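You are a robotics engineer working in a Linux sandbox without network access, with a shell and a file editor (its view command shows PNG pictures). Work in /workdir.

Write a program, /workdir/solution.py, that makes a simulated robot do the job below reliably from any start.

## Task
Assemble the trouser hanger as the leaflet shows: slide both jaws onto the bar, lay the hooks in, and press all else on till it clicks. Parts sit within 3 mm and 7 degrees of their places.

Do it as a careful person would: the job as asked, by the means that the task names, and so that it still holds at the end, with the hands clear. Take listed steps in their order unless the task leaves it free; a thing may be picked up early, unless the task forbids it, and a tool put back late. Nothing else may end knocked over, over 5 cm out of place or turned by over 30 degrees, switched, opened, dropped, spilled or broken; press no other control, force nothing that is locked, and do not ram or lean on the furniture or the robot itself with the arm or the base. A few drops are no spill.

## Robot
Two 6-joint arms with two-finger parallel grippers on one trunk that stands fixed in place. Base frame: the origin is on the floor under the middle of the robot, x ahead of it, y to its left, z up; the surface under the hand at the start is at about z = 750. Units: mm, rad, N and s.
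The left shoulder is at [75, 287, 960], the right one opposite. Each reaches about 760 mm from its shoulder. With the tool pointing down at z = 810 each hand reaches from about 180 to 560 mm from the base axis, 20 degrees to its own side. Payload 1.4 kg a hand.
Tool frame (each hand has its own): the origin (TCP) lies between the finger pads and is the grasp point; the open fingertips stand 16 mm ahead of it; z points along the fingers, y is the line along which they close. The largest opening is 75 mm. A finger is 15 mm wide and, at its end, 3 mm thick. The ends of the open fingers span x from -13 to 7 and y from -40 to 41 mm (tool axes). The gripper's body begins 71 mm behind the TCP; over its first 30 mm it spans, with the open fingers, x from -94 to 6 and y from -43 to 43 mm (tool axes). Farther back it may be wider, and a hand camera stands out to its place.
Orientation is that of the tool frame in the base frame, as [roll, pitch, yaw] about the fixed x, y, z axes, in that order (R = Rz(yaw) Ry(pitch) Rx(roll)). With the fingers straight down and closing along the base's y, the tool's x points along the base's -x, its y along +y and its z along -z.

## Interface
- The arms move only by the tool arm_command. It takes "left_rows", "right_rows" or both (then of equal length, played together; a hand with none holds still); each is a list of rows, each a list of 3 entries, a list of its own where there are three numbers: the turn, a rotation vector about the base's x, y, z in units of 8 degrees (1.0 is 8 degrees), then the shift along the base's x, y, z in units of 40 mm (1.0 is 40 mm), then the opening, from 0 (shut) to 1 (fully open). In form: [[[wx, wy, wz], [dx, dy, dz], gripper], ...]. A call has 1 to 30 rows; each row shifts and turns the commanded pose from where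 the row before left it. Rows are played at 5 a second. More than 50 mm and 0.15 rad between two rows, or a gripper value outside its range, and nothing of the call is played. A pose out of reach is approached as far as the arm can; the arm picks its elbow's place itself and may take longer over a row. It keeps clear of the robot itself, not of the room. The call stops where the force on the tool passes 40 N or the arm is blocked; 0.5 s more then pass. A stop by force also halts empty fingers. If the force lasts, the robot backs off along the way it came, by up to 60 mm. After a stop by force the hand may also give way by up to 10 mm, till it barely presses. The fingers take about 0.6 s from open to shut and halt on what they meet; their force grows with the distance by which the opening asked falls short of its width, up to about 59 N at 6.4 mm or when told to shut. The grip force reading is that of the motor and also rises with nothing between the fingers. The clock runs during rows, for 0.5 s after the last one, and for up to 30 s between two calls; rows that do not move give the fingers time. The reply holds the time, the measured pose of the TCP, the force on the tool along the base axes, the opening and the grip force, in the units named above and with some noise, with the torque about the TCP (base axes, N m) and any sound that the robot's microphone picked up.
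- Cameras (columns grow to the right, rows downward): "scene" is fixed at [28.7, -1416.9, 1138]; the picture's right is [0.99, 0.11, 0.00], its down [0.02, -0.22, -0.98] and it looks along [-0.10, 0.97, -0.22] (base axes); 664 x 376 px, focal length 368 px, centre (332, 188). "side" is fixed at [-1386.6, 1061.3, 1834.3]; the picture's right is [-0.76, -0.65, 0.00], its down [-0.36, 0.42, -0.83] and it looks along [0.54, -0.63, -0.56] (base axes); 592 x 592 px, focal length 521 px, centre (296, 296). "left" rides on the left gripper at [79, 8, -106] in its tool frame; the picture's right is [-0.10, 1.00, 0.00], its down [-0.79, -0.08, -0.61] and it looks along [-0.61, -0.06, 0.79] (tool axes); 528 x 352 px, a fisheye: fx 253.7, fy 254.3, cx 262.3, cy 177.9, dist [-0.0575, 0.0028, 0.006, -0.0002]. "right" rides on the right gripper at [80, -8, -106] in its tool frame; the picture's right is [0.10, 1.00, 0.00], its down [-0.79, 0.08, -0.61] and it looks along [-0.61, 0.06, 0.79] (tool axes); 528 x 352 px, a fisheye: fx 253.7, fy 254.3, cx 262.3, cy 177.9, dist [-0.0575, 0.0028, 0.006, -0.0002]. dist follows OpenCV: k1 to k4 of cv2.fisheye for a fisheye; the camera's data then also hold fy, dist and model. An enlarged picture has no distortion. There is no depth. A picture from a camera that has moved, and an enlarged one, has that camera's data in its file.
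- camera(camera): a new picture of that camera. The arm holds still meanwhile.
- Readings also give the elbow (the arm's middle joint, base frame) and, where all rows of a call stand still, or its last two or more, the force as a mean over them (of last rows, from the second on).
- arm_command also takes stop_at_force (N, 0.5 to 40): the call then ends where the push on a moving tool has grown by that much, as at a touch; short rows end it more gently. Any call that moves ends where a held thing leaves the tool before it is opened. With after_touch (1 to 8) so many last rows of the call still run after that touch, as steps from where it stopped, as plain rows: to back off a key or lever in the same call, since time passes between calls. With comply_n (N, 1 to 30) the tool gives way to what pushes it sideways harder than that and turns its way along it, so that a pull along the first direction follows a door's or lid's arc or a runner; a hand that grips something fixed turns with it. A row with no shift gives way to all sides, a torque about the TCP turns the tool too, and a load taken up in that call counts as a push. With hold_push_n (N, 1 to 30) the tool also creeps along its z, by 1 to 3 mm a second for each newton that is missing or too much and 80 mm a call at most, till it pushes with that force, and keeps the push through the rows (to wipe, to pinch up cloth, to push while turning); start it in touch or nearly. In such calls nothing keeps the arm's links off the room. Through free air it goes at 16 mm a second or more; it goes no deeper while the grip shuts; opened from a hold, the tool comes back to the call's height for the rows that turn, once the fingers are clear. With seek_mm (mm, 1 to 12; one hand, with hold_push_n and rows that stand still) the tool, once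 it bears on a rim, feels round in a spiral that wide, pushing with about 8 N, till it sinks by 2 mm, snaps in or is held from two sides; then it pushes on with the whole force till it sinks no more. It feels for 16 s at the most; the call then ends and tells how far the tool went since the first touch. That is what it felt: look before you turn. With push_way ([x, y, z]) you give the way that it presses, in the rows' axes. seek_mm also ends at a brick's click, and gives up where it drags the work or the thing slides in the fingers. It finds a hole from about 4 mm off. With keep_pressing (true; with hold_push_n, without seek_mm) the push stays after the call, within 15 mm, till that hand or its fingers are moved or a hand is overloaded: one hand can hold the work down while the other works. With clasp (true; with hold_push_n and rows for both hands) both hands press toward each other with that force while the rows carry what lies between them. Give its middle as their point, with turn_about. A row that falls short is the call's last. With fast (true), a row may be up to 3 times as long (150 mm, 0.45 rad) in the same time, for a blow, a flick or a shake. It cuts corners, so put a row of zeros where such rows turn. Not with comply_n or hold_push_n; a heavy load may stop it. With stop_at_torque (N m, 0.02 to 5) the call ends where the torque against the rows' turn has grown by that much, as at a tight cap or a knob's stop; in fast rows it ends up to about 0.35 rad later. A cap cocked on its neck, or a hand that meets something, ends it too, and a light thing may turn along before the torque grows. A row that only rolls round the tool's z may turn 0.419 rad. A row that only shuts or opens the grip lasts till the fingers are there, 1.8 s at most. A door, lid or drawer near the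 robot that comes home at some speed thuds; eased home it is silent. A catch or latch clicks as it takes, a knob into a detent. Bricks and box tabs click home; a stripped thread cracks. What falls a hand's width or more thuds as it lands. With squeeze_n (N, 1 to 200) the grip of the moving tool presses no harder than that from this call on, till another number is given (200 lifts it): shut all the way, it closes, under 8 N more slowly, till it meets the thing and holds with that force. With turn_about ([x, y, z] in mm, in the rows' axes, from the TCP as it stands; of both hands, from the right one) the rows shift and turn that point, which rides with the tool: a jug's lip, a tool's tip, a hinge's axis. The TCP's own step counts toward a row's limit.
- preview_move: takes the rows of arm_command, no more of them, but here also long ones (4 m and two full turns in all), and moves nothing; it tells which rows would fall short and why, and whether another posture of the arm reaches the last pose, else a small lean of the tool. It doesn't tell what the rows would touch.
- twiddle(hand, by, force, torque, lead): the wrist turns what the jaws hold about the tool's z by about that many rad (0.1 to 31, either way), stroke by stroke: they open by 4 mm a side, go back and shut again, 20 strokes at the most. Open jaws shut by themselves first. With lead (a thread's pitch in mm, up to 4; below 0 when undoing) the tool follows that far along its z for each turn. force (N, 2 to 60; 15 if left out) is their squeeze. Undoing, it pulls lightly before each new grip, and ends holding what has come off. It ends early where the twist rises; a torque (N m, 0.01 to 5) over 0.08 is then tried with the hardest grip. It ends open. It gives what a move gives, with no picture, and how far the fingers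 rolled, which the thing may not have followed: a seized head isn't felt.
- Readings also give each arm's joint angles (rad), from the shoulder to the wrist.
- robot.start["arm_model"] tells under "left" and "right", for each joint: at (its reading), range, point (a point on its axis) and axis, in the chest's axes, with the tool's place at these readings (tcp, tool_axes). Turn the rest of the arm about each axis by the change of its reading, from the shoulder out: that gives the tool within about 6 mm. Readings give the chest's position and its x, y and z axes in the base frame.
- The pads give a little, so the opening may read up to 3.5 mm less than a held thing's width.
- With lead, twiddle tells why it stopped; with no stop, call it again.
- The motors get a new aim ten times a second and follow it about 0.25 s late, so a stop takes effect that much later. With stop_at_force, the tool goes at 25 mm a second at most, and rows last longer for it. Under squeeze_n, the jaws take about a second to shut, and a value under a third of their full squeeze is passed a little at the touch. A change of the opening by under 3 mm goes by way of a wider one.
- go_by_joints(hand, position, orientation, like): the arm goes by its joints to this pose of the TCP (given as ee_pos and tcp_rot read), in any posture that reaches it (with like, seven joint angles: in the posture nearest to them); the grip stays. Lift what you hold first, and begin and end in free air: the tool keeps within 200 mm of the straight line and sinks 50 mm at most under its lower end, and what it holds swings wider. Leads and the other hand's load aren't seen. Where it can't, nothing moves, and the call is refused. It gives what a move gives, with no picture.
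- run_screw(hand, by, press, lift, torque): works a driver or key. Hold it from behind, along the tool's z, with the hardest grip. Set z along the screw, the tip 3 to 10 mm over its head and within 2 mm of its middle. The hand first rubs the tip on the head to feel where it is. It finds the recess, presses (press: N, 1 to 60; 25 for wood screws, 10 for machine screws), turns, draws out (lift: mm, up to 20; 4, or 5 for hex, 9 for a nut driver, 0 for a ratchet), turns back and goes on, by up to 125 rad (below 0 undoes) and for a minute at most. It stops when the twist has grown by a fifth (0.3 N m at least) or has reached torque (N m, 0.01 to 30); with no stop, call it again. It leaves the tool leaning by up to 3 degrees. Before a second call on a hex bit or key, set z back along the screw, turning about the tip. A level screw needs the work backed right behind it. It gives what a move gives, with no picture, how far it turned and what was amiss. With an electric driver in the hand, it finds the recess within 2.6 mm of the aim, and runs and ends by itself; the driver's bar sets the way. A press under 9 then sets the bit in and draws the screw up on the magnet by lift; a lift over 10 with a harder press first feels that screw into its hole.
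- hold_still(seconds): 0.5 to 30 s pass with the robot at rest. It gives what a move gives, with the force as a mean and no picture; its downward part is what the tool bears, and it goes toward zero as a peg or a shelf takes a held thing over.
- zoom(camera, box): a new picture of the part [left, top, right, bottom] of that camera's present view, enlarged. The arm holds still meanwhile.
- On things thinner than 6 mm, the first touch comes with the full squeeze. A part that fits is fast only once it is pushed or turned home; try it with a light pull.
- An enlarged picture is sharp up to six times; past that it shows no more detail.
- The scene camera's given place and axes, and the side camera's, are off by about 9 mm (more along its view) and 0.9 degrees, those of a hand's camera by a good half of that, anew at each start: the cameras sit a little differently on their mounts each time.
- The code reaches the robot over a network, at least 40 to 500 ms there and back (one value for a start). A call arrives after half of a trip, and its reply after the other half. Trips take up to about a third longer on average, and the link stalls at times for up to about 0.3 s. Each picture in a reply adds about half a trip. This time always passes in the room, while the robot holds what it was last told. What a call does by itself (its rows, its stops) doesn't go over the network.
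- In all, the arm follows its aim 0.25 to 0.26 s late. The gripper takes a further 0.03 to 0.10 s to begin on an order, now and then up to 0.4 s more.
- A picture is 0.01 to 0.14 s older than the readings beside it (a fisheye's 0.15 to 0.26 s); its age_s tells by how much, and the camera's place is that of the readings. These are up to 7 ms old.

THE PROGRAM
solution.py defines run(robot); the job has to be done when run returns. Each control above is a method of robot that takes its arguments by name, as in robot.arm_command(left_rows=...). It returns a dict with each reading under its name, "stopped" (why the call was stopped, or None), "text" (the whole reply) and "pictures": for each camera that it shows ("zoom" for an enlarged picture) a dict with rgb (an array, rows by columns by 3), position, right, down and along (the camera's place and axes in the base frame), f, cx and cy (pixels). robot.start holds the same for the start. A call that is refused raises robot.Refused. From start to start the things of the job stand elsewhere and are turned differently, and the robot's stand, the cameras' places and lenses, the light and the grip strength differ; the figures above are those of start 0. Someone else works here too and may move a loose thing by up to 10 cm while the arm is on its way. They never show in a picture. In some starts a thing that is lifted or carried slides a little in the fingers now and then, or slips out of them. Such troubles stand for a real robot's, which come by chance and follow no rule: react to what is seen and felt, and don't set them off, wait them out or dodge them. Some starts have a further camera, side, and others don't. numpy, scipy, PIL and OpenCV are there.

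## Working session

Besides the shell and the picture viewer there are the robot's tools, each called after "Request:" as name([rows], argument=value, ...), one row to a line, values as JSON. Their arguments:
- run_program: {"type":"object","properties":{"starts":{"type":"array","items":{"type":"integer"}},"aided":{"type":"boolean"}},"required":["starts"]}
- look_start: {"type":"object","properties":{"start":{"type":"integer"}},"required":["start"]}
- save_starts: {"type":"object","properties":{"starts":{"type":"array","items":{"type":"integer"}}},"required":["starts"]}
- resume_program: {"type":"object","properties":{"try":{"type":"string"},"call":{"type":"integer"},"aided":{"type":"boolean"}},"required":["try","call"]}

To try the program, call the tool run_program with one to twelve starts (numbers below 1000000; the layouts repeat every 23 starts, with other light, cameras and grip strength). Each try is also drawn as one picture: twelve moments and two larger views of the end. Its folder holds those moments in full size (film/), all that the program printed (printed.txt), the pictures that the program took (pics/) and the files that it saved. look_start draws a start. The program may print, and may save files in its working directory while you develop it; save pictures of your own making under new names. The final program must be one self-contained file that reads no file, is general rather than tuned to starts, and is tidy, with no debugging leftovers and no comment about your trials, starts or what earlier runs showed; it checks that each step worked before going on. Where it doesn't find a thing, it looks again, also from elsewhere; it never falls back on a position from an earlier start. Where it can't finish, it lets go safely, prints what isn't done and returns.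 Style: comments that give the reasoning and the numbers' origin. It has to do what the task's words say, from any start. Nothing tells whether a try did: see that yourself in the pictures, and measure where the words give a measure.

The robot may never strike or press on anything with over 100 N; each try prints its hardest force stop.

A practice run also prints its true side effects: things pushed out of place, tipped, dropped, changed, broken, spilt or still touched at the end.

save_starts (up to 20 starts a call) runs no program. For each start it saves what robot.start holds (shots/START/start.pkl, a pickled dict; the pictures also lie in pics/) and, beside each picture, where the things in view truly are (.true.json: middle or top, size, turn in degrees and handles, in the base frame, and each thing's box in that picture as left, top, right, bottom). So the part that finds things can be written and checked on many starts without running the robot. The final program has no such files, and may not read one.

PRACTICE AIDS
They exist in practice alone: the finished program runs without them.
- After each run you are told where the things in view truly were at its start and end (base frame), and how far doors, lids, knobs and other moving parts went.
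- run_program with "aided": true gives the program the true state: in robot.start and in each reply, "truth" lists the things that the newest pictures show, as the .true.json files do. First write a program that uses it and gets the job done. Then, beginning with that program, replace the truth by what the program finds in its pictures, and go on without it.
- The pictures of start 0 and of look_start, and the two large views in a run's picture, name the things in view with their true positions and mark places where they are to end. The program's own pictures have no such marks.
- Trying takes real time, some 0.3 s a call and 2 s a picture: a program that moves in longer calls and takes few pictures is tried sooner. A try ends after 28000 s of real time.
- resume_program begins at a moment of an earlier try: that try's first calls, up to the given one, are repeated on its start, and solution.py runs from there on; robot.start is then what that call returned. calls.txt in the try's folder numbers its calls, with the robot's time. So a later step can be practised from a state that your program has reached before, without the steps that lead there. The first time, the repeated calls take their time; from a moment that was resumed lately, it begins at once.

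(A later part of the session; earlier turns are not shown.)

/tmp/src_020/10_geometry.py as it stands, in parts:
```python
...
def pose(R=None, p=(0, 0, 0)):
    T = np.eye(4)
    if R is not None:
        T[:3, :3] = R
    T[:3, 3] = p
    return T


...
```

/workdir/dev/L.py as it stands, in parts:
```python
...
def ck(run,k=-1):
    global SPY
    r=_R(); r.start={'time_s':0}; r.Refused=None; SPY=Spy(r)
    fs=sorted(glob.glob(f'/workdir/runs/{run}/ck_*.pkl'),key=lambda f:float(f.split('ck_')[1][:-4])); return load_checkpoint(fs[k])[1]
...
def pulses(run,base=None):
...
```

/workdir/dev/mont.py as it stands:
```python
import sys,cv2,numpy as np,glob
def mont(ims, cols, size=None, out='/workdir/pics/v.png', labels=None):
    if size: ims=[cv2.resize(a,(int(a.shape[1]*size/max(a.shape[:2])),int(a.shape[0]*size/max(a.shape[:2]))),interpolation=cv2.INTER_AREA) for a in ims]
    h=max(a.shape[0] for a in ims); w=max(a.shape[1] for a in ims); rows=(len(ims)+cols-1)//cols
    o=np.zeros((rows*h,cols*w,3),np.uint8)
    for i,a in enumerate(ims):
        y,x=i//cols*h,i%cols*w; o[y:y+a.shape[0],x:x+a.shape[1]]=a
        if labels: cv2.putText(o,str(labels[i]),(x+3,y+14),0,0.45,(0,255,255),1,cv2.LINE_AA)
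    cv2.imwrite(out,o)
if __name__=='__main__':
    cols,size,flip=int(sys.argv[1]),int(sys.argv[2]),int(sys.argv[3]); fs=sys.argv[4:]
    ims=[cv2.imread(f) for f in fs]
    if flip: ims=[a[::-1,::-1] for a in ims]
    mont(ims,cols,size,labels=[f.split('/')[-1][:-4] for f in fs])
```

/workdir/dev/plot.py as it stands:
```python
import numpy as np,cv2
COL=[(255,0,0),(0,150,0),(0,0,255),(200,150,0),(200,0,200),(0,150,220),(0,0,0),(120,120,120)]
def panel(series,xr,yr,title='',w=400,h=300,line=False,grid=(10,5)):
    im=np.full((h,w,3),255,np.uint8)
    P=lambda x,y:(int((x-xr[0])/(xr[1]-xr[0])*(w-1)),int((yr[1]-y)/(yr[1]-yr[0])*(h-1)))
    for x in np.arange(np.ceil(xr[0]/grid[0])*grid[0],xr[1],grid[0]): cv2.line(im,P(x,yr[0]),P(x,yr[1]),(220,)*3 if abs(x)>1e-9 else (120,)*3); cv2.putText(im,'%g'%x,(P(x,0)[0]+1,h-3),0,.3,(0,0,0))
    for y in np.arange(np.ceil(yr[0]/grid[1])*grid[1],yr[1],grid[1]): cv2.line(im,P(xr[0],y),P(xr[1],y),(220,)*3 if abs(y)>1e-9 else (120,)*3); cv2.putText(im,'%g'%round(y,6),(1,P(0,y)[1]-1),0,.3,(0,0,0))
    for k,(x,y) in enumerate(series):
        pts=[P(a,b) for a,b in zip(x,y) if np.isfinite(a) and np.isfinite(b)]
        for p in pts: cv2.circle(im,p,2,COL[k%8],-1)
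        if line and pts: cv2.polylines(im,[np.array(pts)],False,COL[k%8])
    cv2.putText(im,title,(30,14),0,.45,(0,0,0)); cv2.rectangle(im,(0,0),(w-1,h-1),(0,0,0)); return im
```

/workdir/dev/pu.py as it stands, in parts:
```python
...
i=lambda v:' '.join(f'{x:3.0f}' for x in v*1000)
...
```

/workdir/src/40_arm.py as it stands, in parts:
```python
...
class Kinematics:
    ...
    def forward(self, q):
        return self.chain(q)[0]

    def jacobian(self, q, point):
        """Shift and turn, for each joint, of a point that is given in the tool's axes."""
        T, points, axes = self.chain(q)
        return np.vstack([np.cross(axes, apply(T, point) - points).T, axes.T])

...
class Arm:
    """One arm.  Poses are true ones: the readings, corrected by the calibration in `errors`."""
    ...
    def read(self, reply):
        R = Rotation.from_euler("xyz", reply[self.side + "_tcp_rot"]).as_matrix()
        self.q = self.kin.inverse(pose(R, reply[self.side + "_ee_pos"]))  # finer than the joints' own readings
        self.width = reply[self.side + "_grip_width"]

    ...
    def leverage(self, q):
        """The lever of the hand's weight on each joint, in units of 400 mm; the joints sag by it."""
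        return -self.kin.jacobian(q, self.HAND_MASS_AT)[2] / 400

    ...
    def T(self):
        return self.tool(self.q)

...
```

```bash
cd /workdir && dev/lg 023_start29 | grep -n "SETBACK\|>> " | tail -50 | cut -c1-150; cat dev/st.py | head -30
```

```text
94:[691 p282] >> insert pad on the left <left lean 0 cost 0.3 at [326. 59.] -101>
106:[723 p292] >> pick pad <right lean 20 cost 2.9 at [562. -84.] -71>
107:[740 p296] >> put <right lean 20 cost 1.5 at [425. -175.] -120>
109:[753 p298] >> pick pad <right lean -10 cost 0.5 at [426. -176.] -121>
111:[766 p302] >> insert pad on the right <right lean -10 cost 0.3 at [280. -174.] -103>
124:[800 p312] >> pick end stop <left lean 0 cost 0.3 at [300. -0.] 90>
125:[815 p318] >> insert end stop on the left <left lean 0 cost 0.3 at [390. 84.] 78>
133:[854 p329] >> press_on end stop on the left
136:[868 p332] >> pick end stop <right lean 0 cost 0.3 at [417. -338.] -139>
138:[882 p336] >> insert end stop on the right <right lean 0 cost 0.3 at [325. -220.] -102>
146:[916 p345] >> press_on end stop on the right
151:[940 p348] >> press_on end stop on the right
154:[958 p351] >> pick end stop <right lean 0 cost 0.3 at [324. -222.] -104>
155:[972 p355] SETBACK the fingers missed the end stop
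156:[974 p355] >> press_on end stop on the right
159:[998 p358] >> press_on end stop on the right
162:[1023 p361] >> pick end stop <right lean -10 cost 0.3 at [320. -221.] -105>
163:[1039 p365] SETBACK the fingers missed the end stop
164:[1041 p365] >> press_on end stop on the right
167:[1063 p368] >> press_on end stop on the right
170:[1088 p371] >> pick end stop <right lean 10 cost 0.7 at [319. -221.] -106>
171:[1104 p375] SETBACK the fingers missed the end stop
172:[1106 p375] >> press_on end stop on the right
175:[1129 p378] >> press_on end stop on the right
178:[1147 p381] >> pick end stop <right lean 0 cost 0.9 at [319. -221.] -106>
179:[1168 p385] SETBACK the fingers missed the end stop
180:[1170 p385] >> press_on end stop on the right
183:[1186 p388] >> press_on end stop on the right
186:[1199 p391] >> pick end stop <right lean -10 cost 0.9 at [319. -221.] -106>
188:[1213 p395] SETBACK the fingers missed the end stop
189:[1215 p395] >> press_on end stop on the right
192:[1235 p398] >> press_on end stop on the right
195:[1253 p401] >> pick end stop <right lean 10 cost 1.3 at [318. -221.] -106>
196:[1268 p405] SETBACK the fingers missed the end stop
197:[1270 p405] >> press_on end stop on the right
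200:[1291 p408] >> press_on end stop on the right
203:[1312 p411] >> pick end stop <right lean 20 cost 1.7 at [319. -221.] -106>
204:[1325 p415] SETBACK the fingers missed the end stop
205:[1327 p415] >> press_on end stop on the right
209:[1347 p418] >> press_on end stop on the right
212:[1373 p421] >> pick end stop <right lean 20 cost 2.3 at [317. -220.] -106>
213:[1388 p425] SETBACK the fingers missed the end stop
214:[1390 p425] >> press_on end stop on the right
217:[1414 p428] >> press_on end stop on the right
221:[1438 p431] >> pick end stop <right lean 0 cost 2.7 at [316. -220.] -107>
222:[1458 p435] SETBACK the fingers missed the end stop
223:[1460 p435] >> press_on end stop on the right
226:[1477 p438] >> press_on end stop on the right
229:[1490 p441] >> pick end stop <right lean -10 cost 2.7 at [316. -221.] -107>
230:[1501 p445] SETBACK the fingers missed the end stop
import sys,re,collections
S=collections.defaultdict(list)
for run in sys.argv[1:]:
    cur=None
    for l in open(f'/workdir/runs/{run}/log.txt'):
        m=re.match(r'\[(\d+) p\d+ \d+s\] (.*)',l)
        if not m: continue
        n,t=int(m[1]),m[2]
        if cur and (t.startswith('CHECKP') or t.startswith('SETBACK')):
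            S[cur[0]].append(f"{run.split('start')[1]}:{n-cur[1]}{'r'*cur[2] if cur[2]<4 else 'r%d'%cur[2]}{cur[3]}{'X' if t[0]=='S' else ''}"); cur=None
        k=re.match(r'>> (?:insert|slide_on) (.*?)( on the \w+)? <',t)
        if k: cur=[k[1],n,0,'']
        if cur and t.startswith('RIM'): cur[2]+=1
        if cur and t.startswith('pressed') and int(t.split()[1])>4: cur[3]='p'+t.split()[1]
for k,v in S.items(): print(k,' '.join(v))
```

```bash
cd /workdir && dev/lg 023_start29 800 1000; cat dev/ov.py | head -40; python3 dev/st.py $(ls runs | grep ^023)
```

```text
[800 p312] fit sits pad 0.69/83 [0.1 -0.09 0.32] [0.4 0.1 -0.5]
[800 p312] sits pad on the right 0.69 [0.1 -0.09 0.32] [0.41 0.07 -0.52]
[800 p312] >> pick end stop <left lean 0 cost 0.3 at [300. -0.] 90>
[815 p318] >> insert end stop on the left <left lean 0 cost 0.3 at [390. 84.] 78>
[818 p320] jaw [-116.73 0.47 0.13] 0.07 0.81
[842 p327] aligned [0.83 1.07 10.25]
[846 p327] entered [0.12 -0.61 5.93]
[849 p328] pressed 4 [2.84 1.96 2.17]
[850 p328] pressed 10 [3.16 1.83 2.21]
[851 p328] pressed 14 [2.43 1.97 2.42]
[854 p329] sits end stop on the left 0.97 [0.07 0.08 0.45] [-0.19 -0.44 0.96]
[854 p329] >> press_on end stop on the left
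[856 p330] jaw [-116.54 0.58 -0.24] 0.27 0.82
[867 p332] REPLY {'heard': 'snap'} 
[868 p332] >> pick end stop <right lean 0 cost 0.3 at [417. -338.] -139>
[882 p336] fit refit end stop 0.85/92 [0.04 0.04 -0.17] [-0. -2.6 -0.1]
[882 p336] >> insert end stop on the right <right lean 0 cost 0.3 at [325. -220.] -102>
[885 p338] jaw [116.18 0.52 0.09] -0.34 0.84
[899 p343] aligned [-0.56 1.43 10.94]
[908 p343] entered [3.77 -0.66 5.89]
[911 p344] pressed 4 [3.52 0.64 2.32]
[912 p344] pressed 10 [4.8 0.1 2.91]
[913 p344] pressed 14 [5.12 -0.6 3.06]
[916 p345] sits end stop on the right 0.73 [0.61 -0.24 1.04] [-0.58 0.46 0.24]
[916 p345] >> press_on end stop on the right
[918 p346] jaw [115.61 -0.03 0.05] 0.91 0.79
[919 p347] fit sight_hanger frame 0.66/583 [0.02 -0.02 -0.36] [-0.3 0.1 -0. ]
[938 p348] pushed 8 [0.1 0.73 -0.34]
[939 p348] pushed 15 [-0.1 1.02 -5.29]
[940 p348] >> press_on end stop on the right
[942 p349] jaw [114.33 -0.16 0.23] 1.65 0.8
[943 p350] fit sight_hanger frame 0.67/578 [0.19 -0.16 -0.35] [-0.2 0.3 -0. ]
[958 p351] >> pick end stop <right lean 0 cost 0.3 at [324. -222.] -104>
[972 p355] SETBACK the fingers missed the end stop
[974 p355] >> press_on end stop on the right
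[976 p356] jaw [114.02 -0.18 -0.04] 1.03 0.77
[977 p357] fit sight_hanger frame 0.66/584 [0.11 -0.05 -0.12] [-0.3 0.4 -0. ]
[998 p358] >> press_on end stop on the right
[1000 p359] jaw [114.08 -0.2 0.04] 0.96 0.8
exec(open('/workdir/dev/L.py').read())
ims=[];lab=[]
for a in sys.argv[3:]:
    if 'start' in a: D=rundata(a)
    else: ims.append(overlay(D,int(a))); lab.append(a)
mont(ims,int(sys.argv[1]),int(sys.argv[2]),labels=lab)
small hook 23:49 24:80r 25:36 26:55 27:63r 28:38 29:51 30:31 31:97r 32:61r 33:40 34:39
large hook 23:34 24:31 25:25 26:28 27:14 28:21 29:26 30:26 31:56r 32:25 33:17 34:19
button 23:31p10 24:31 25:99rr 26:28 27:33p10 28:30 29:20 30:24 31:153rr 32:16 33:54r 34:88r
neck cover 23:43p10 24:43r 25:27 26:21 27:25 28:22 29:24 30:29 31:30 32:35 33:72rrrp10 34:24
jaw 23:34 23:21 24:21 24:35 25:23 25:33 26:31 26:31 27:34 27:30 28:33 28:36 29:25 29:24 30:26 30:3X 30:44 31:26 31:40 32:12X 32:24 32:23 33:30 33:54 34:41 34:39
pad 23:35 23:30 24:33 24:33 25:31 25:25 26:17 26:33 27:38 27:21 28:27 28:22 29:32 29:34 30:20 30:20 31:19 31:40 32:22 32:25 33:23 33:29 34:48r 34:30
end stop 23:28p14 23:30p14 24:30p14 24:41p14 25:30 25:35p14 26:30 26:23p14 27:44p14 27:17p10 28:25p14 28:36p14 29:39p14 29:34p14 30:22p10 30:26p14 31:27p14 31:35p14 32:35p14 32:33p14 33:51rp14 33:26p14 33:24p14 34:36 34:25p14
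lever 23:23 23:22 24:21 24:24 25:27 25:22 26:27 26:26 27:21 27:17 28:30p10 28:32 30:17 30:25 31:17 31:31 32:20 32:28p10 33:22 33:16 34:29p10 34:20
spring 23:43p10 23:29 24:49 24:55 25:40 25:32 26:31 26:64r 27:39 27:54p10 28:39 28:28 30:57r 30:41 31:32 31:54 32:42 32:42 33:44 33:38 34:75rp10 34:55p10
```

```bash
cd /workdir && OMP_NUM_THREADS=1 python3 dev/ov.py 3 480 023_start29 343 344 345 348 350 355
```

```text
(no output)
```

View /workdir/pics/v.png

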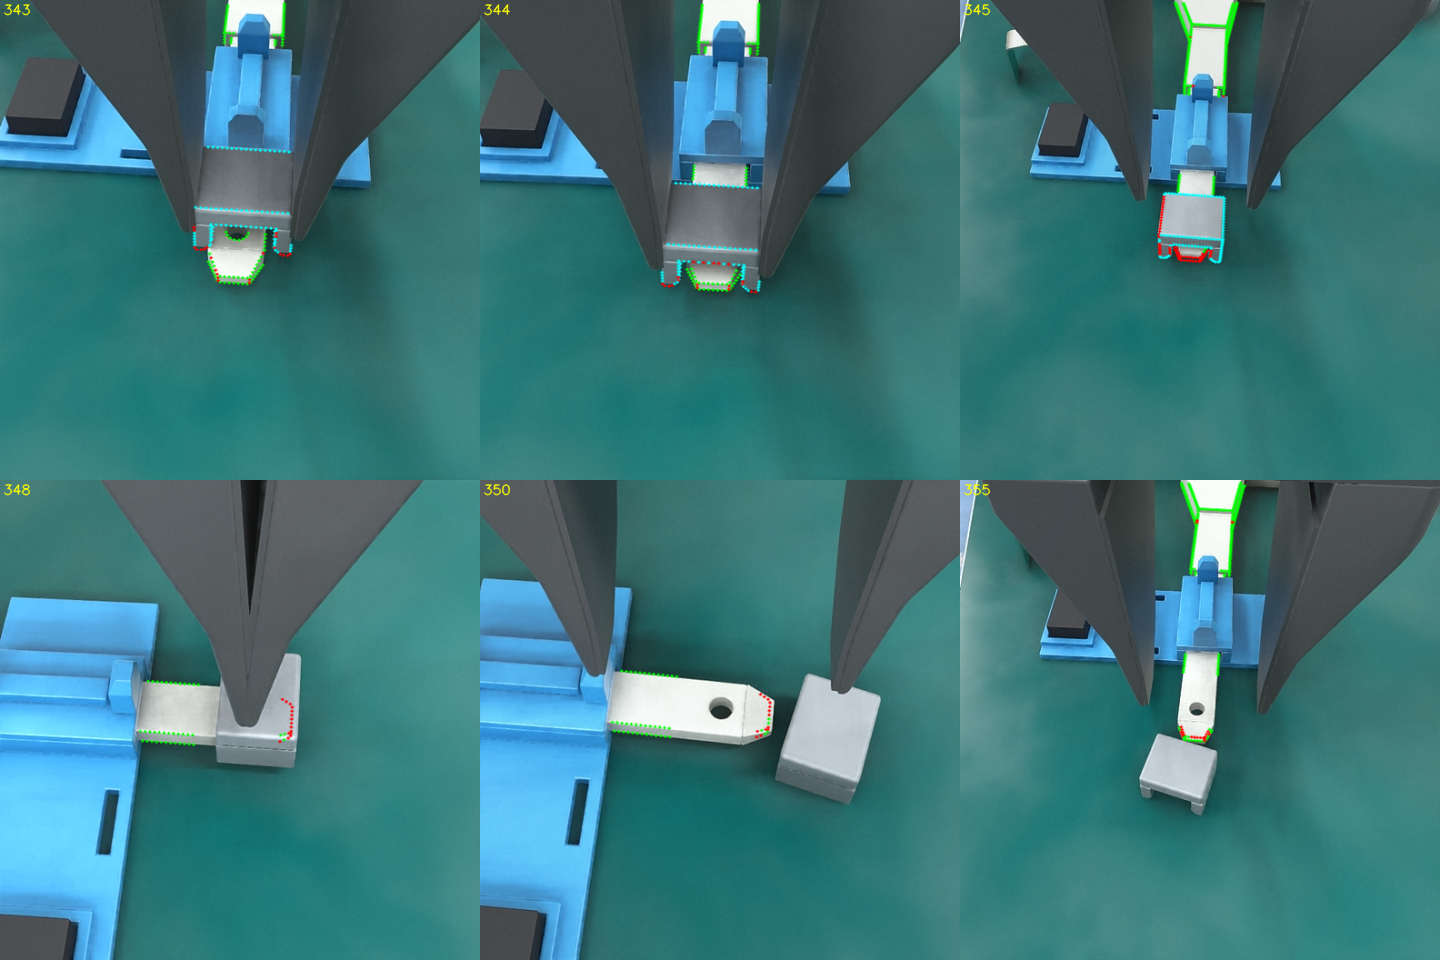

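```bash
cd /workdir && cat dev/pu.py; OMP_NUM_THREADS=1 python3 dev/pu.py 023_start29 886-914
```

```text
exec(open('/workdir/dev/L.py').read())
P=pulses(sys.argv[1]); R=[tuple(map(int,a.split('-'))) for a in sys.argv[2:]]; A={a.side:a for a in ck(sys.argv[1],0).arms}
i=lambda v:' '.join(f'{x:3.0f}' for x in v*1000)
for p in P:
    if any(a<=p['n']<=b for a,b in R):
        s=p['side']; ref=p['aims'][0]-p['q0'] if p['who']=='pulse' else p['aims'][-1]-p['q0']
        w=np.r_[p['r'][s+'_ft_force'],1000*np.array(p['r'][s+'_ft_torque'])]; lead=-A[s].kin.jacobian(p['q'],(0,0,0)).T@w/Arm.STIFFNESS
        print(p['n'],p['who'][:3],s[0],'|',i(ref[1:5]),'|',i((p['q']-p['q0'])[1:5]),'| off',i(lead-(p['aims'][-1]-p['q'])),'| dq',i((np.array(p['r'][s+'_joint angles'])[[1,3]]-p['q'][1:3])),'|',(p['tip'][2]-750).round(1), p['q'][2].round(2))
887 fol r |  55  67 -131 -44 |  47  50 -112 -22 | off  -3  -9 -20   3  17  20 | dq   1  -0 | 20.5 2.25
889 pul r |  70  14 -84 -65 |  18  -0 -11  -9 | off  -2  11 -10  61  29  32 | dq  -0  -0 | 15.6 2.25
890 pul r |  -0  15 -61 -49 |   0   1  -8  -2 | off  -1  -6 -19   5  43  21 | dq  -0  -1 | 15.2 2.25
891 pul r | -40  15  19 -21 |  -6  -2  14  -2 | off  -2  -8 -18  20  32  22 | dq  -1   0 | 17.2 2.25
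893 pul r |   0  15 -61  14 |   0  -1 -12   6 | off  -1  -3 -12  44  40  22 | dq  -2   1 | 17.2 2.24
894 pul r |   1  15  24 -21 |  -1   1   8  -1 | off  -2  -7 -17  20  33  24 | dq  -1   1 | 17.4 2.25
895 pul r |   1  15 -41 -46 |   1   0  -4  -2 | off  -1  -5 -20  -2  40  18 | dq  -2   1 | 17.1 2.25
897 pul r |  -0  16 -38   9 |  -0   0  -1   1 | off  -3  -2 -13  25  41  32 | dq  -1   0 | 17.1 2.25
898 pul r |   0  15 -16   7 |  -1   0  -1   4 | off  -2  -2 -10  44  46  25 | dq  -1  -0 | 17.3 2.25
900 pul r |  45  14 -16 -21 |   1  -1   2  -0 | off  -2  -3 -23 -11  40  15 | dq   0   1 | 17.2 2.25
901 pul r |  52  14 -17 -21 |   4  -0   1  -2 | off  -3   4  -3  95  37  27 | dq  -1   1 | 16.1 2.24
902 pul r |  45  14 -16 -21 |   1   1  -1  -0 | off   0  -1  -9  53  29  24 | dq   0   0 | 15.8 2.25
903 pul r |  53  14 -17 -21 |   2   1  -1   1 | off  -4 -10 -22  13  52  15 | dq   2  -1 | 15.0 2.25
904 pul r |  45  14 -17 -21 |   1  -1   1   2 | off  -4  -4 -19  20  50  17 | dq   1   0 | 15.0 2.25
905 pul r |  53  14 -17 -21 |   0   0  -0   0 | off   1  -4 -14  37  29  22 | dq   0   0 | 14.9 2.25
906 pul r |  64  14 -17 -21 |   4   2  -2  -2 | off  -6  -6 -19  10  55  12 | dq   2  -2 | 13.4 2.25
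907 pul r |  46  14 -17 -21 |   1  -1   0  -0 | off  -4  -5  -7  90  43  23 | dq   1  -1 | 13.4 2.25
908 pul r |  53  14 -17 -21 |   6  -1   1  -0 | off  -3   2  -9  69  44  23 | dq   0  -0 | 12.2 2.25
910 fol r |   2  46 -80  -7 |  -5  28 -49  13 | off  -6   1 -10  46  23  19 | dq   1  -0 | 8.7 2.27
911 pre r |   1  15 -17 -21 |   0  -2   3   1 | off  -4  -2 -24 -21  35   9 | dq   0  -1 | 8.9 2.27
912 pre r |   1  15 -16 -21 |  -2  -1   7  -1 | off  -7  -7 -16  35  51  15 | dq   0  -0 | 9.5 2.27
913 pre r |   1  15 -16 -21 |  -1   0   3  -2 | off  -4  -3 -14  28  42  16 | dq  -1  -0 | 9.7 2.27
914 fin r |   1  15 -17 -21 |  -2   3  -3   0 | off  -6  -5  -7  45  51  21 | dq   1  -3 | 9.7 2.28
```

```bash
cd /workdir && for r in $(ls runs | grep ^023); do echo "== $r"; grep "SETBACK\|REPLY" runs/$r/log.txt | grep -v "'snap'}" | sed 's/ [0-9]*s\]/]/' | cut -c1-170 | head -14; grep -c go_by runs/$r/calls.txt; done; sed -n '/def pulses/,/^def /p' dev/L.py
```

```text
== 023_start23
[825 p331] SETBACK the fingers did not get round the end stop
[1065 p392] SETBACK the fingers did not get round the spring
0
== 023_start24
[344 p160] SETBACK the fingers did not get round the large hook
[1011 p343] SETBACK the fingers did not get round the lever
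[1033 p346] SETBACK the fingers did not get round the lever
[1122 p368] SETBACK the fingers did not get round the spring
[1206 p393] SETBACK the fingers did not get round the spring
0
== 023_start25
[442 p201] SETBACK the fingers did not get round the neck cover
0
== 023_start26
[618 p281] SETBACK the fingers did not get round the pad
[935 p373] SETBACK the fingers did not get round the spring
[954 p376] SETBACK the fingers did not get round the spring
[973 p379] SETBACK the fingers did not get round the spring
[992 p382] SETBACK the fingers did not get round the spring
[1011 p385] SETBACK the fingers did not get round the spring
[1030 p388] SETBACK the fingers did not get round the spring
[1049 p391] SETBACK the fingers did not get round the spring
[1068 p394] SETBACK the fingers did not get round the spring
[1119 p404] SETBACK the spring has slipped
0
== 023_start27
[193 p129] SETBACK the jaw has been moved
0
== 023_start28
[160 p120] REPLY {} stopped in row 9 (left hand): the held thing left the tool; the commanded pose is now the measured one
[160 p120] SETBACK the left arm was stopped: stopped in row 9 (left hand): the held thing left the tool; the commanded pose is now the measured one
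[239 p138] SETBACK the fingers did not get round the small hook
1
== 023_start29
[353 p179] SETBACK the fingers did not get round the large hook
[410 p194] SETBACK the fingers did not get round the button
[423 p197] REPLY {} stopped in row 2 (right hand): the force on the tool passed its limit at 40 N (the readings are from after the stop); the commanded pose is now the me
[423 p197] SETBACK the right arm was stopped: stopped in row 2 (right hand): the force on the tool passed its limit at 40 N (the readings are from after the stop); the co
[972 p355] SETBACK the fingers missed the end stop
[1039 p365] SETBACK the fingers missed the end stop
[1104 p375] SETBACK the fingers missed the end stop
[1168 p385] SETBACK the fingers missed the end stop
[1213 p395] SETBACK the fingers missed the end stop
[1268 p405] SETBACK the fingers missed the end stop
[1325 p415] SETBACK the fingers missed the end stop
[1388 p425] SETBACK the fingers missed the end stop
[1458 p435] SETBACK the fingers missed the end stop
[1501 p445] SETBACK the fingers missed the end stop
1
== 023_start30
[186 p131] SETBACK the small hook has been moved
[563 p238] SETBACK the jaw has slipped
0
== 023_start31
[337 p166] SETBACK the fingers did not get round the large hook
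[1171 p379] SETBACK the fingers did not get round the spring
0
== 023_start32
[520 p237] SETBACK the jaw on the left is not on the bar
0
== 023_start33
[403 p177] SETBACK the jaw has been moved
[971 p342] REPLY {} stopped in row 2 (left hand): the force on the tool passed its limit at 40 N (the readings are from after the stop); the commanded pose is now the mea
[971 p342] SETBACK the left arm was stopped: stopped in row 2 (left hand): the force on the tool passed its limit at 40 N (the readings are from after the stop); the comm
1
== 023_start34
0
def pulses(run,base=None):
    D=rundata(run); j=ck(run,0); A={a.side:a for a in j.arms}; out=[]
    n0=int(open(f'/workdir/runs/{run}/log.txt').read().split('CHECKPOINT call ')[1].split()[0])
    if D['start']['time_s']==0:
        rr=_R(); rr.start=D['start']; n0=0; old=A; A={s:Arm(rr,s) for s in A}
        for s in A: A[s].errors=old[s].errors
    for n,name,who,k,r in D['calls']:
        if name!='arm_command' or n<=n0: continue
        side='left' if 'left_rows' in k else 'right'; a=A[side]; q0=a.q; prev=a.kin.inverse(a.aim); aims=[]
        for w,d,g in k[side+'_rows']:
            a.aim=pose(rot(np.radians(w)*8)@a.aim[:3,:3],a.aim[:3,3]+np.array(d)*40); aims.append(a.kin.inverse(a.aim))
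        a.read(r); out.append(dict(n=n,who=who,side=side,q0=q0,prev=prev,aims=np.array(aims),q=a.q,w=a.width,tip=a.tip,lev=a.leverage(a.q),r=r))
    return out
```

```bash
cd /workdir && python3 - <<'E'
s=open('dev/L.py').read()
s=s.replace("""        if name!='arm_command' or n<=n0: continue
""","""        if name=='go_by_joints' and n>n0:
            a=A[k['hand']]; a.aim=pose(Rotation.from_euler('xyz',k['orientation']).as_matrix(),k['position']); a.read(r)
        if name!='arm_command' or n<=n0: continue
""").replace("""lev=a.leverage(a.q),r=r))
""","""lev=a.leverage(a.q),r=r))
        if r['stopped']: a.aim=a.kin.forward(a.q)
""")
open('dev/L.py','w').write(s)
s=open('dev/pu.py').read()
s=s.replace("i(ref[1:5])","i(ref[0:5])").replace("(p['q']-p['q0'])[1:5]","(p['q']-p['q0'])[0:5]").replace(""",'| dq',i((np.array(p['r'][s+'_joint angles'])[[1,3]]-p['q'][1:3])),'|',(p['tip'][2]-750).round(1)""",""",'|',(p['tip']-[0,0,750]).round(1)""")
open('dev/pu.py','w').write(s)
E
OMP_NUM_THREADS=1 python3 dev/pu.py 023_start29 886-914 395-425
```

```text
395 fol r |   2  10  63 -74 -39 |   1  16  53 -64 -38 | off  -2  -8 -33 -130   3  -7 | [ 599.3 -280.3   13.6] 1.01
397 pul r |   0  68   0 -36 -30 |  -2  13   3  -8  -6 | off  -1  10  11  69  -9   1 | [ 598.  -280.4    6.6] 1.01
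398 pul r |   0  56   0 -44 -29 |  -1   5   4  -8  -2 | off  -5 -18 -32 -215   7  -7 | [ 598.  -280.5    3.4] 1.02
399 pul r |   0 -71   0 -31 -36 |  -1   1  -4   1  -3 | off  -4 -25 -47 -262   7  -8 | [ 598.7 -280.2    4. ] 1.01
400 pul r |   0  -3   0 -35 -34 |  -1  -1 -12  -2  -5 | off  -1  -5 -18 -19   2  -2 | [ 603.1 -279.5    7.8] 1.0
401 pul r |   0  -3   0  56  -3 |  -1  -2   1  22  -1 | off  -1 -21 -38 -214   2  -6 | [ 597.6 -279.7    7.6] 1.0
402 pul r |   0  60   0 -67  -3 |   1   9  -4 -17   1 | off   4   4 -15 -64 -10   5 | [ 601.5 -279.     4.6] 1.0
403 pul r |   0  -5   0  31  -3 |   1  -1  -8  19  -1 | off   2 -25 -47 -205  -1  -4 | [ 599.3 -278.7    6.8] 0.99
404 pul r |   0  52   0 -34  23 |   1   2  -2  -5   2 | off   1 -11 -24 -112   2   1 | [ 600.9 -278.5    6.6] 0.99
405 pul r |   0  52   0  10  28 |   0  -1   5   1   3 | off   9 -22 -30 -192 -16   1 | [ 599.3 -279.     5.9] 0.99
406 pul r |   0  56   0 -28  -1 |  -1   4 -12  -2   1 | off  -6   4 -14 -12  13  -3 | [ 602.7 -279.3    7.1] 0.98
407 pul r |   0   0   0  40  -1 |   0  -4   5  13  -1 | off   1 -28 -35 -233  -2  -4 | [ 598.8 -279.4    7.6] 0.98
408 pul r |   0  64   0 -45  -1 |  -1  14  -8  -3  -2 | off  -3  21   6  99   6   0 | [ 599.3 -279.5    2.5] 0.98
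409 pul r |   0 -81   0   9  -1 |   2 -10  -2   1   1 | off   2 -13  -8 -14  -2   4 | [ 601.4 -278.6    8. ] 0.97
410 pul r |   0  58   0  12  27 |  -1   2  -4   4   4 | off  -2  -6 -16 -59   6  -1 | [ 601.3 -279.8    8. ] 0.97
411 fin r |   0   2   0 -11  -1 |  -0   0  -0  -0   2 | off   4 -14 -18 -91  -6  -0 | [ 601.4 -280.3    8. ] 0.97
412 fol r |  -0 -31 -46  69  -1 |   1 -15 -69  79  -0 | off   3  36   4 170 -10   3 | [ 605.4 -279.7   32.7] 0.9
413 fol r | 139  51 -65 296 228 | 139  69 -78 306 227 | off -14  33  17 228  25  40 | [ 598.3 -281.6   29.5] 0.82
416 fol r |  -1  97 -128  34   5 |   1 126 -159  58   6 | off -12  48  -4 219  20  45 | [ 600.9 -282.9    6.7] 0.66
418 pul r |   0   1   0 -31  51 |   0  -6 -26   4  11 | off  19 -32 -72 -351 -29 -91 | [ 609.3 -283.1   17.2] 0.64
419 pul r |  -0   4  13  44  -7 |   0   9 -40  26  -0 | off  -6  25 -17 194  -2  12 | [ 613.  -282.    22.5] 0.6
420 pul r |  -0  -3  17  34  18 |   0 -11 -14  30  12 | off  19 -35 -56 -309 -30 -86 | [ 613.  -283.4   32.2] 0.59
421 pul r |   0   1   0  73 -28 |   0  -7 -23  23  -8 | off  12 -17 -44 -165 -26 -31 | [ 613.8 -281.6   41.1] 0.56
422 pul r |   0   1   0  73  39 |   1  50 -77  45   5 | off -10  58 -59 216  23  41 | [ 613.3 -281.9   35.3] 0.49
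423 pul r |   0   1   0  64  37 |  -0  18  13  -9  12 | off   2  12   5 -78  13   0 | [ 609.6 -284.8   23.6] 0.5
424 fin r |   0   1   0 -11   3 |   1  16   4 -10   1 | off  -2   6   3  48   9  15 | [ 608.2 -285.    14.4] 0.5
425 fol r |   5 -202 320 -127   3 |   4 -224 306 -146  -0 | off  -2  -5   7 106 -17  23 | [ 602.7 -283.6   51. ] 0.81
887 fol r |  -8  50  52 -122 -21 | -13  47  50 -112 -22 | off  -4  -4  -6  -7  -6  -6 | [ 325.9 -221.2   20.5] 2.25
889 pul r |   0  63   0 -74 -43 |  -3  18  -0 -11  -9 | off  -4  16   5  52   6   6 | [ 325.2 -220.5   15.6] 2.25
890 pul r |   0  -5   0 -52 -27 |   0   0   1  -8  -2 | off  -3  -1  -5  -4  21  -5 | [ 326.4 -219.5   15.2] 2.25
891 pul r |   0 -44   0  28   1 |  -1  -6  -2  14  -2 | off  -4  -3  -4  11  10  -4 | [ 324.8 -219.9   17.2] 2.25
893 pul r |   0  -4   0 -52  36 |   0   0  -1 -12   6 | off  -3   2   2  34  18  -4 | [ 328.5 -219.6   17.2] 2.24
894 pul r |   0  -4   0  33   1 |  -1  -1   1   8  -1 | off  -3  -2  -3  11  10  -2 | [ 326.5 -220.7   17.4] 2.25
895 pul r |   0  -4   0 -32 -24 |   1   1   0  -4  -2 | off  -3   0  -5 -11  17  -8 | [ 326.9 -219.9   17.1] 2.25
897 pul r |   0  -4   0 -27  33 |  -0  -0   0  -1   1 | off  -4   3   2  16  19   7 | [ 326.6 -220.    17.1] 2.25
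898 pul r |   0  -4   0  -6  29 |   0  -1   0  -1   4 | off  -4   3   5  34  23  -1 | [ 327.  -220.4   17.3] 2.25
900 pul r |   0  39   0  -6   2 |  -1   1  -1   2  -0 | off  -4   2  -8 -20  17 -11 | [ 326.7 -220.6   17.2] 2.25
901 pul r |   0  46   0  -6   2 |  -1   4  -0   1  -2 | off  -5   9  12  85  14   2 | [ 325.9 -221.    16.1] 2.24
902 pul r |   0  39   0  -6   2 |  -0   1   1  -1  -0 | off  -1   4   6  43   6  -2 | [ 325.8 -221.1   15.8] 2.25
903 pul r |   0  46   0  -6   2 |  -1   2   1  -1   1 | off  -6  -5  -7   3  29 -11 | [ 325.2 -221.7   15. ] 2.25
904 pul r |   0  39   0  -6   2 |  -1   1  -1   1   2 | off  -6   1  -4  10  28  -8 | [ 325.3 -222.1   15. ] 2.25
905 pul r |   0  46   0  -6   2 |  -1   0   0  -0   0 | off  -1   1   1  28   7  -4 | [ 325.4 -222.5   14.9] 2.25
906 pul r |   0  57   0  -6   2 |  -2   4   2  -2  -2 | off  -8  -1  -4   0  32 -13 | [ 324.3 -223.2   13.4] 2.25
907 pul r |   0  39   0  -6   2 |  -2   1  -1   0  -0 | off  -6   0   8  80  20  -3 | [ 324.7 -223.8   13.4] 2.25
908 pul r |   0  46   0  -6   2 |  -1   6  -1   1  -0 | off  -5   7   6  59  22  -3 | [ 324.1 -224.2   12.2] 2.25
910 fol r |  18  -4  31 -70  16 |  10  -5  28 -49  13 | off  -7   6   4  36   0  -7 | [ 324.9 -223.1    8.7] 2.27
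911 pre r |  -0  -4   0  -6   2 |  -4   0  -2   3   1 | off  -6   3  -9 -31  13 -17 | [ 325.2 -224.5    8.9] 2.27
912 pre r |  -0  -4   0  -6   2 |  -3  -2  -1   7  -1 | off  -9  -1  -1  24  28 -11 | [ 324.4 -225.6    9.5] 2.27
913 pre r |  -0  -4   0  -6   2 |  -1  -1   0   3  -2 | off  -6   2   1  18  19  -9 | [ 323.6 -225.8    9.7] 2.27
914 fin r |  -0  -4   0  -6   2 |  -3  -2   3  -3   0 | off  -8   0   7  35  29  -5 | [ 323.7 -226.6    9.7] 2.28
```

```bash
cd /workdir && cat > dev/off.py <<'E'
exec(open('/workdir/dev/L.py').read())
i=lambda v:' '.join(f'{x:3.0f}' for x in v*1000)
for run in sys.argv[1:]:
    P=pulses(run); A={a.side:a for a in ck(run,0).arms}
    for s in A:
        Q=[p for p in P if p['side']==s and p['who']=='pulse']
        O=[]
        for p in Q:
            w=np.r_[p['r'][s+'_ft_force'],1000*np.array(p['r'][s+'_ft_torque'])]; lead=-A[s].kin.jacobian(p['q'],(0,0,0)).T@w/Arm.STIFFNESS
            O.append(lead-(p['aims'][-1]-p['q']))
        O=np.array(O); d0=np.array([p['q'][0]-p['q0'][0] for p in Q])
        for k in range(0,len(Q)-20,120):
            print(run[-2:],s[0],Q[k]['n'],'|',i(np.median(O[k:k+120],0)),'| sd',i(O[k:k+120].std(0)),'| creep0 %.2f %.2f'%(d0[k:k+120].mean()*1000,d0[k:k+120].std()*1000))
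E
OMP_NUM_THREADS=1 python3 dev/off.py 023_start29 023_start33 023_start28 023_start26 023_start34
```

```text
29 l 171 |   2   2  -3 -12  -5   3 | sd   3   7  11  51  10   7 | creep0 0.39 0.84
29 r 146 |  -1   1  -4 -12   2  -1 | sd   4  13  20 104  10  15 | creep0 -0.20 0.99
29 r 444 |  -1   1   0   4   2  -1 | sd   3   8  11  58  10   8 | creep0 -0.18 1.19
29 r 908 |  -5   2   2  22  12 -10 | sd   3   7   8  41  10   6 | creep0 -2.35 2.00
29 r 1098 |  -6   1   6  46  14 -11 | sd   3   6   7  37  11   7 | creep0 -2.69 2.06
29 r 1289 |  -5   2   5  41  11 -10 | sd   4   6   6  32  10   7 | creep0 -2.61 2.19
33 l 129 |  -1   3   2   7   2  -3 | sd   4  10  17  92  11  11 | creep0 -0.18 1.21
33 l 460 |  -0   6  10  46   3  -1 | sd   3   5   9  38  11   8 | creep0 -0.17 1.12
33 l 903 |  -2   2  -3 -17   3  -1 | sd   3   9  10  51  10   5 | creep0 -0.18 1.19
33 r 153 |  -0  -3  -5 -20  -0  -2 | sd   4   8  15  73  10  13 | creep0 0.08 1.21
33 r 756 |  -1  -5 -11 -37   1  -0 | sd   3   8  11  56  11   9 | creep0 -0.10 1.23
28 l 155 |  -0   1  -8 -29   0   1 | sd   4   9  13  73  11   8 | creep0 0.02 1.20
28 l 782 |   0  -1  -5 -11  -2   3 | sd   3   5   7  32   9   6 | creep0 0.26 1.06
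28 r 132 |  -1   4   6  22   2   1 | sd   5  10  14  79  13  15 | creep0 -0.31 1.24
28 r 638 |  -1   5   4  22   3  -3 | sd   4   8  11  59  11   9 | creep0 -0.33 1.15
28 r 1063 |  -2   1   2  22   5  -4 | sd   4   8  13  65  13  10 | creep0 -0.37 0.81
26 l 158 |   1  -1  -8 -35  -1   1 | sd   3   9  12  69  11   9 | creep0 0.12 0.86
26 l 864 |   4  -5 -48 -158 -21  18 | sd   5  18  27 109  19  13 | creep0 -0.36 0.67
26 l 1076 |  -1  -4 -24 -100  -2   8 | sd   4   9  16  78  12   8 | creep0 -0.38 0.94
26 r 179 |  -1  -2 -10 -48  -1   3 | sd   3   7  10  58   9   8 | creep0 0.04 0.88
26 r 674 |   0   0  -1   4  -1   2 | sd   3   7  11  57   8   7 | creep0 0.01 0.79
34 l 157 |  -0   1   1  14   1  -1 | sd   3   6  10  52  11   7 | creep0 0.01 1.06
34 l 685 |   2   3  -1   5 -10   5 | sd   3   6   9  45  11   9 | creep0 0.36 0.90
34 r 129 |  -1   2   5  13   3  -3 | sd   4  11  18  93   9  15 | creep0 -0.10 1.05
34 r 556 |  -1   4   7  28   4  -4 | sd   4   9  16  85  12   9 | creep0 -0.26 0.94
```

```bash
cd /workdir && OMP_NUM_THREADS=1 python3 dev/pu.py 023_start29 790-799 868-886 | cut -c1-140; echo; OMP_NUM_THREADS=1 python3 dev/pu.py 023_start26 905-956 | cut -c1-140;  dev/lg 023_start26 900 960
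```

```text
790 pul r |   0   3   0 -53   0 |  -1  -1   0  -2  -0 | off  -3  -4  -2  -8  10   1 | [ 280.4 -169.4   10.4] 2.14
791 pul r |   0   3   0 -51   0 |   2  -0   0  -2   1 | off   1  -4  -5 -20  -0   6 | [ 280.5 -169.    10.3] 2.14
792 pul r |   0   3   0 -49  23 |  -0   0  -0   0   0 | off  -5  -6  -8 -22   9   2 | [ 280.6 -169.    10.3] 2.14
794 pul r |   0   3   0 -54   2 |  -0  -1   1  -2   0 | off  -2  -1   4  10   8   4 | [ 280.9 -168.9   10.3] 2.14
795 pul r |   0   3   0 -51   2 |  -1   0  -0  -0   0 | off  -1   1   1   5   2  -3 | [ 281.  -169.1   10.2] 2.14
796 pul r |   0   3   0 -50   2 |  -1  -1   1   0   0 | off  -3  -4  -2  -4  13  -2 | [ 280.9 -169.4   10.3] 2.14
797 pul r |   0  49   0 -11   2 |   0   4  -0   2   0 | off   0  -4  -5   1  -6  -0 | [ 280.  -169.8    9.6] 2.14
798 fin r |   0   3   0 -11   2 |   0  -0  -0   0   0 | off   2  -6  -3   4  -5  -3 | [ 280.  -169.8    9.7] 2.14
799 fol r |  -1 -71 -27  90   2 |  -1 -76 -28  94  -1 | off  -2  -6   2  27   8  -6 | [ 281.8 -169.1   36.6] 2.12
868 fol l |  -0 -40 -26  59   1 |  -1 -37 -35  61  -2 | off  -2  17  16 120  -1  -8 | [399.7  77.9  37. ] 1.52
869 fol l | -1311 -675 493 276 -28 | -1307 -686 500 276 -28 | off   2 -12  -1 -48  13   1 | [230.1 458.4 152. ] 2.02
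870 fol r | 739 566 -275 -288  -4 | 733 570 -282 -286 -10 | off  -6   4  -5  16  -7  -3 | [ 418.4 -340.    35.7] 1.74
873 fol r |   3  31  31 -60   6 |  -1  35  27 -60   2 | off  -5   5  -2  16   4  -0 | [ 417.  -340.6   17.3] 1.77
875 pul r |   0  66   0 -36 -27 |  -0  17   3  -6  -4 | off  -3  17  12  61   5   8 | [ 414.5 -339.7   10.9] 1.77
876 pul r |   0  60   0 -64   2 |   1   5   2  -8  -1 | off   4  -1 -11 -58  -6  -5 | [ 414.8 -339.1    8.6] 1.77
877 pul r |   0  62   0 -62  37 |  -0  14  -2  -7   5 | off   0   5 -12 -39   8  -9 | [ 414.7 -340.2    4.2] 1.77
878 pul r |   0 -53   0  -7   2 |  -1  -1   0  -1   1 | off   1   2   4  19 -12   6 | [ 415.  -340.8    4.5] 1.77
879 pul r |   0 -53   0  -7 -29 |  -0  -1  -1   2  -4 | off  -3  -2  -9 -22   8  -6 | [ 415.1 -340.3    4.9] 1.77
880 fin r |   0  -5   0  -7   2 |  -1  -1   0   0  -0 | off   0   2  -6 -29  -4  -4 | [ 415.  -340.5    5. ] 1.77
881 fol r |  -0 -80 -40 107   2 |  -0 -74 -45 115  -0 | off   0   5  -7  -3  -3  -2 | [ 416.8 -340.4   41.8] 1.72
883 fol r | 429 -310 471 -192 -36 | 423 -315 472 -186 -40 | off  -5  -5   2  16  -9  -0 | [ 326.2 -221.2   43.6] 2.2

905 pul r |  -0  -5   0  20 -29 |  -1   1  -2   4  -2 | off  -0   1  -4   9  -7   3 | [359.6 -40.8  22.5] 1.47
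907 pul r |  -0  39   0  -3  -1 |   0   0   0  -0   0 | off   0   9   6  35  -1   1 | [359.6 -40.8  22.4] 1.47
908 pul r |  -0  46   0  -3  -1 |  -0   0   1  -1   0 | off   4   9  12  68 -12  -5 | [359.6 -40.9  22.1] 1.47
909 pul r |  -0  57   0  -3  -1 |  -1   9  -1   2  -1 | off   1   9  -0  33 -10  -3 | [358.2 -42.3  18.8] 1.47
911 fol r |  -6  -4  22 -41 -15 |  -5   0  13 -31 -11 | off   3   5  -3  53  -5  -5 | [360.7 -40.2  15.4] 1.48
912 pre r |  -0  -5   0  -3  -1 |   3   5  -2   1   2 | off   2  13   0   8  11  -1 | [359.6 -39.9  13.7] 1.48
913 fin r |  -0  -5   0  -3  -1 |   2   0  -1   1   0 | off   2   7   9  68   1  -3 | [359.3 -39.4  13.8] 1.48
914 fol r |  -1 -46 -26  64  -1 |  -1 -47 -37  72  -1 | off   2  10   9 111  -5 -10 | [362.2 -37.4  41.2] 1.45
916 fol r | -1396 -722 582 156  28 | -1392 -727 579 159  31 | off   7  -3   3  33 -16   3 | [ 229.8 -459.7  153.2] 2.02
917 fol l | 1273 1118 -1215 -526 330 | 1274 1144 -1251 -510 327 | off  -4  37 -18 135  18 -16 | [624.5  23.8  33. ] 0.76
920 fol l |  -3  -2  45 -48   4 |  -2   4  19 -32   4 | off   4   2 -29  -2  -4   4 | [626.5  24.9  27.6] 0.78
922 pul l |  -0  -3   1  82 -21 |  -0  -1  -9  30  -2 | off   7 -19 -49 -244 -38  33 | [622.7  26.9  27.9] 0.77
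923 pul l |  -0  61   1 -45  -0 |   0  22 -10  -8   0 | off  -2  22 -12   1   8  -0 | [623.2  26.7  19. ] 0.76
924 pul l |  -0  47   1 -33  -0 |  -1   1  -6  -5  -1 | off   7 -15 -44 -232 -37  24 | [625.6  25.5  21. ] 0.75
925 pul l |  -0  -8   1  57 -23 |  -1  -2  -3  16  -2 | off   4 -20 -41 -228 -29  30 | [623.5  26.6  21.7] 0.75
926 pul l |  -0  51   1  -7  -0 |   1  10  -4   1   2 | off   8  -7 -39 -209 -24  23 | [622.6  27.   16.9] 0.75
927 pul l |  -0  50   1 -41  -0 |   0   8 -17  -1  -1 | off   1  12 -18  26   7  -6 | [625.3  24.9  18.2] 0.73
928 pul l |  -0 -10   1  52  -0 |  -0  -1  -9  20   1 | off   8 -14 -43 -193 -33  30 | [623.8  26.2  19.8] 0.72
929 pul l |  -0  47   1 -12  -0 |  -1  22 -39   3  -0 | off  -2  12 -63 -123  -0  11 | [629.   23.8  20.3] 0.68
930 pul l |  -0 -11   1  84  -0 |  -0  -6  -9  23  -0 | off   1  -5 -31 -126 -20  19 | [627.5  24.8  24.5] 0.67
931 pul l |  -0 -11   1  80 -30 |  -0   1 -40  31  -5 | off  -7  24 -30  90   8  -6 | [629.9  22.5  34.8] 0.63
932 pul l |  -0 -11   1  89  31 |   0   2 -65  39   7 | off  -6  31 -49 142  15 -11 | [636.   19.8  53.1] 0.57
933 pul l |  -0 -11   1  90  41 |  -0 -10 -33  30   8 | off   1 -12 -59 -176 -19  26 | [638.5  20.   68.2] 0.53
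934 pul l |  -0 -12   1  90  43 |   0 -10 -41  23   7 | off   1  -7 -69 -221 -20  28 | [643.1  18.3  87.1] 0.49
935 pul l |  -0 -12   2 100  45 |  -1 -12 -28  28  10 | off  12  -5 -53 -220 -50  33 | [644.5  19.8 101.9] 0.46
936 fol l |   2 -62 339 -219 -24 |   1 -45 313 -195 -27 | off   2  -5 -58 -182 -22  22 | [623.   27.3  36. ] 0.78
939 fol l |   0   7  35 -58  -0 |   1  41   1 -28   0 | off  -4  15 -52 -57   9   3 | [621.7  28.6  14. ] 0.78
941 pul l |  -0  -7   1 -71   1 |  -0   1  -2 -13  -0 | off   5 -18 -35 -203 -22  15 | [624.8  27.   15.8] 0.78
942 pul l |  -0  44   1 -44 -24 |  -0  10 -16  -4  -3 | off   3   2 -32 -73 -10   5 | [627.8  24.7  16. ] 0.76
943 pul l |  -0  -9   1  52   1 |  -0  -2  -2  13   1 | off   9 -22 -43 -239 -37  32 | [626.2  26.   16.8] 0.76
944 pul l |  -0  42   1  -8 -22 |   0   3  -6   0  -1 | off   1 -19 -44 -210 -11  15 | [627.   25.3  17. ] 0.75
945 pul l |  -0  42   1  27  -2 |  -0   2 -12   7  -3 | off  -6   2 -25 -76   1   6 | [628.   24.4  19.1] 0.74
946 pul l |  -0  -6   1  54  -2 |  -0  -2 -19  16   0 | off  10 -12 -45 -156 -38  25 | [629.5  23.5  25.1] 0.72
947 pul l |  -0  -6   1  77  -2 |   1  -4   3  18   2 | off  -0 -25 -35 -223 -10  25 | [625.7  25.6  24.6] 0.73
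948 pul l |  -0  50   1 -30  -2 |   0   9 -12  -3  -0 | off  13 -12 -53 -267 -41  28 | [627.6  24.3  23.9] 0.71
949 pul l |  -0  -7   1  53  -2 |  -1  -0 -22  22  -1 | off  -7   1 -32 -42   9   8 | [628.6  24.2  29.6] 0.69
950 pul l |  -0  -7   1  58  -2 |   0   0 -20  23   1 | off   4 -18 -64 -288 -29  34 | [628.6  24.2  34.2] 0.67
951 pul l |  -0  -7   1  55  -2 |  -0  -2  -9  16  -1 | off  10 -15 -41 -200 -32  28 | [627.7  24.7  36.7] 0.66
952 pul l |  -0  -7   1  42  -2 |   0  -3 -29  16   1 | off   4 -12 -52 -127 -13  16 | [631.3  22.4  47.3] 0.63
953 pul l |  -0  -7   1  85  23 |  -0  -4  -5  25   1 | off  11 -20 -42 -238 -42  33 | [628.3  24.7  49.3] 0.63
954 pul l |  -0  -7   1  50  -0 |  -1  -3 -12  15  -0 | off   7 -10 -35 -139 -27  19 | [628.5  25.   54. ] 0.62
955 fol l |  -3 -56 186 -163 -18 |  -1 -46 173 -152 -22 | off   0  -8 -38 -152  -8  11 | [625.4  24.5  35.8] 0.79
[906 p368] aligned [-0.16 0.06 9.22]
[909 p368] entered [1.23 -1.38 5.25]
[912 p369] REPLY {'heard': 'snap'} 
[912 p369] pressed 4 [-1.47 0.34 0.4 ]
[915 p370] sits lever on the right 0.98 [0.01 -0.06 0.09] [0.01 1.08 -0. ]
[915 p370] >> pick spring <left lean 40 cost 8.0 at [620. 27.] -178>
[919 p372] fit locate spring 0.93/219 [-1.95 -0.01 0.36] [-0.4 -0.7 0.1]
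[935 p373] SETBACK the fingers did not get round the spring
[935 p373] >> pick spring <left lean 40 cost 8.5 at [620. 28.] -178>
[940 p376] fit locate spring 0.84/154 [-1.48 0.18 0.58] [-0.9 -1.1 -1.8]
[954 p376] SETBACK the fingers did not get round the spring
[954 p376] >> pick spring <left lean 40 cost 10.3 at [622. 27.] -180>
[957 p378] fit locate spring 0.94/220 [-0.39 0.3 -0.13] [0.3 -0.6 2.6]
```

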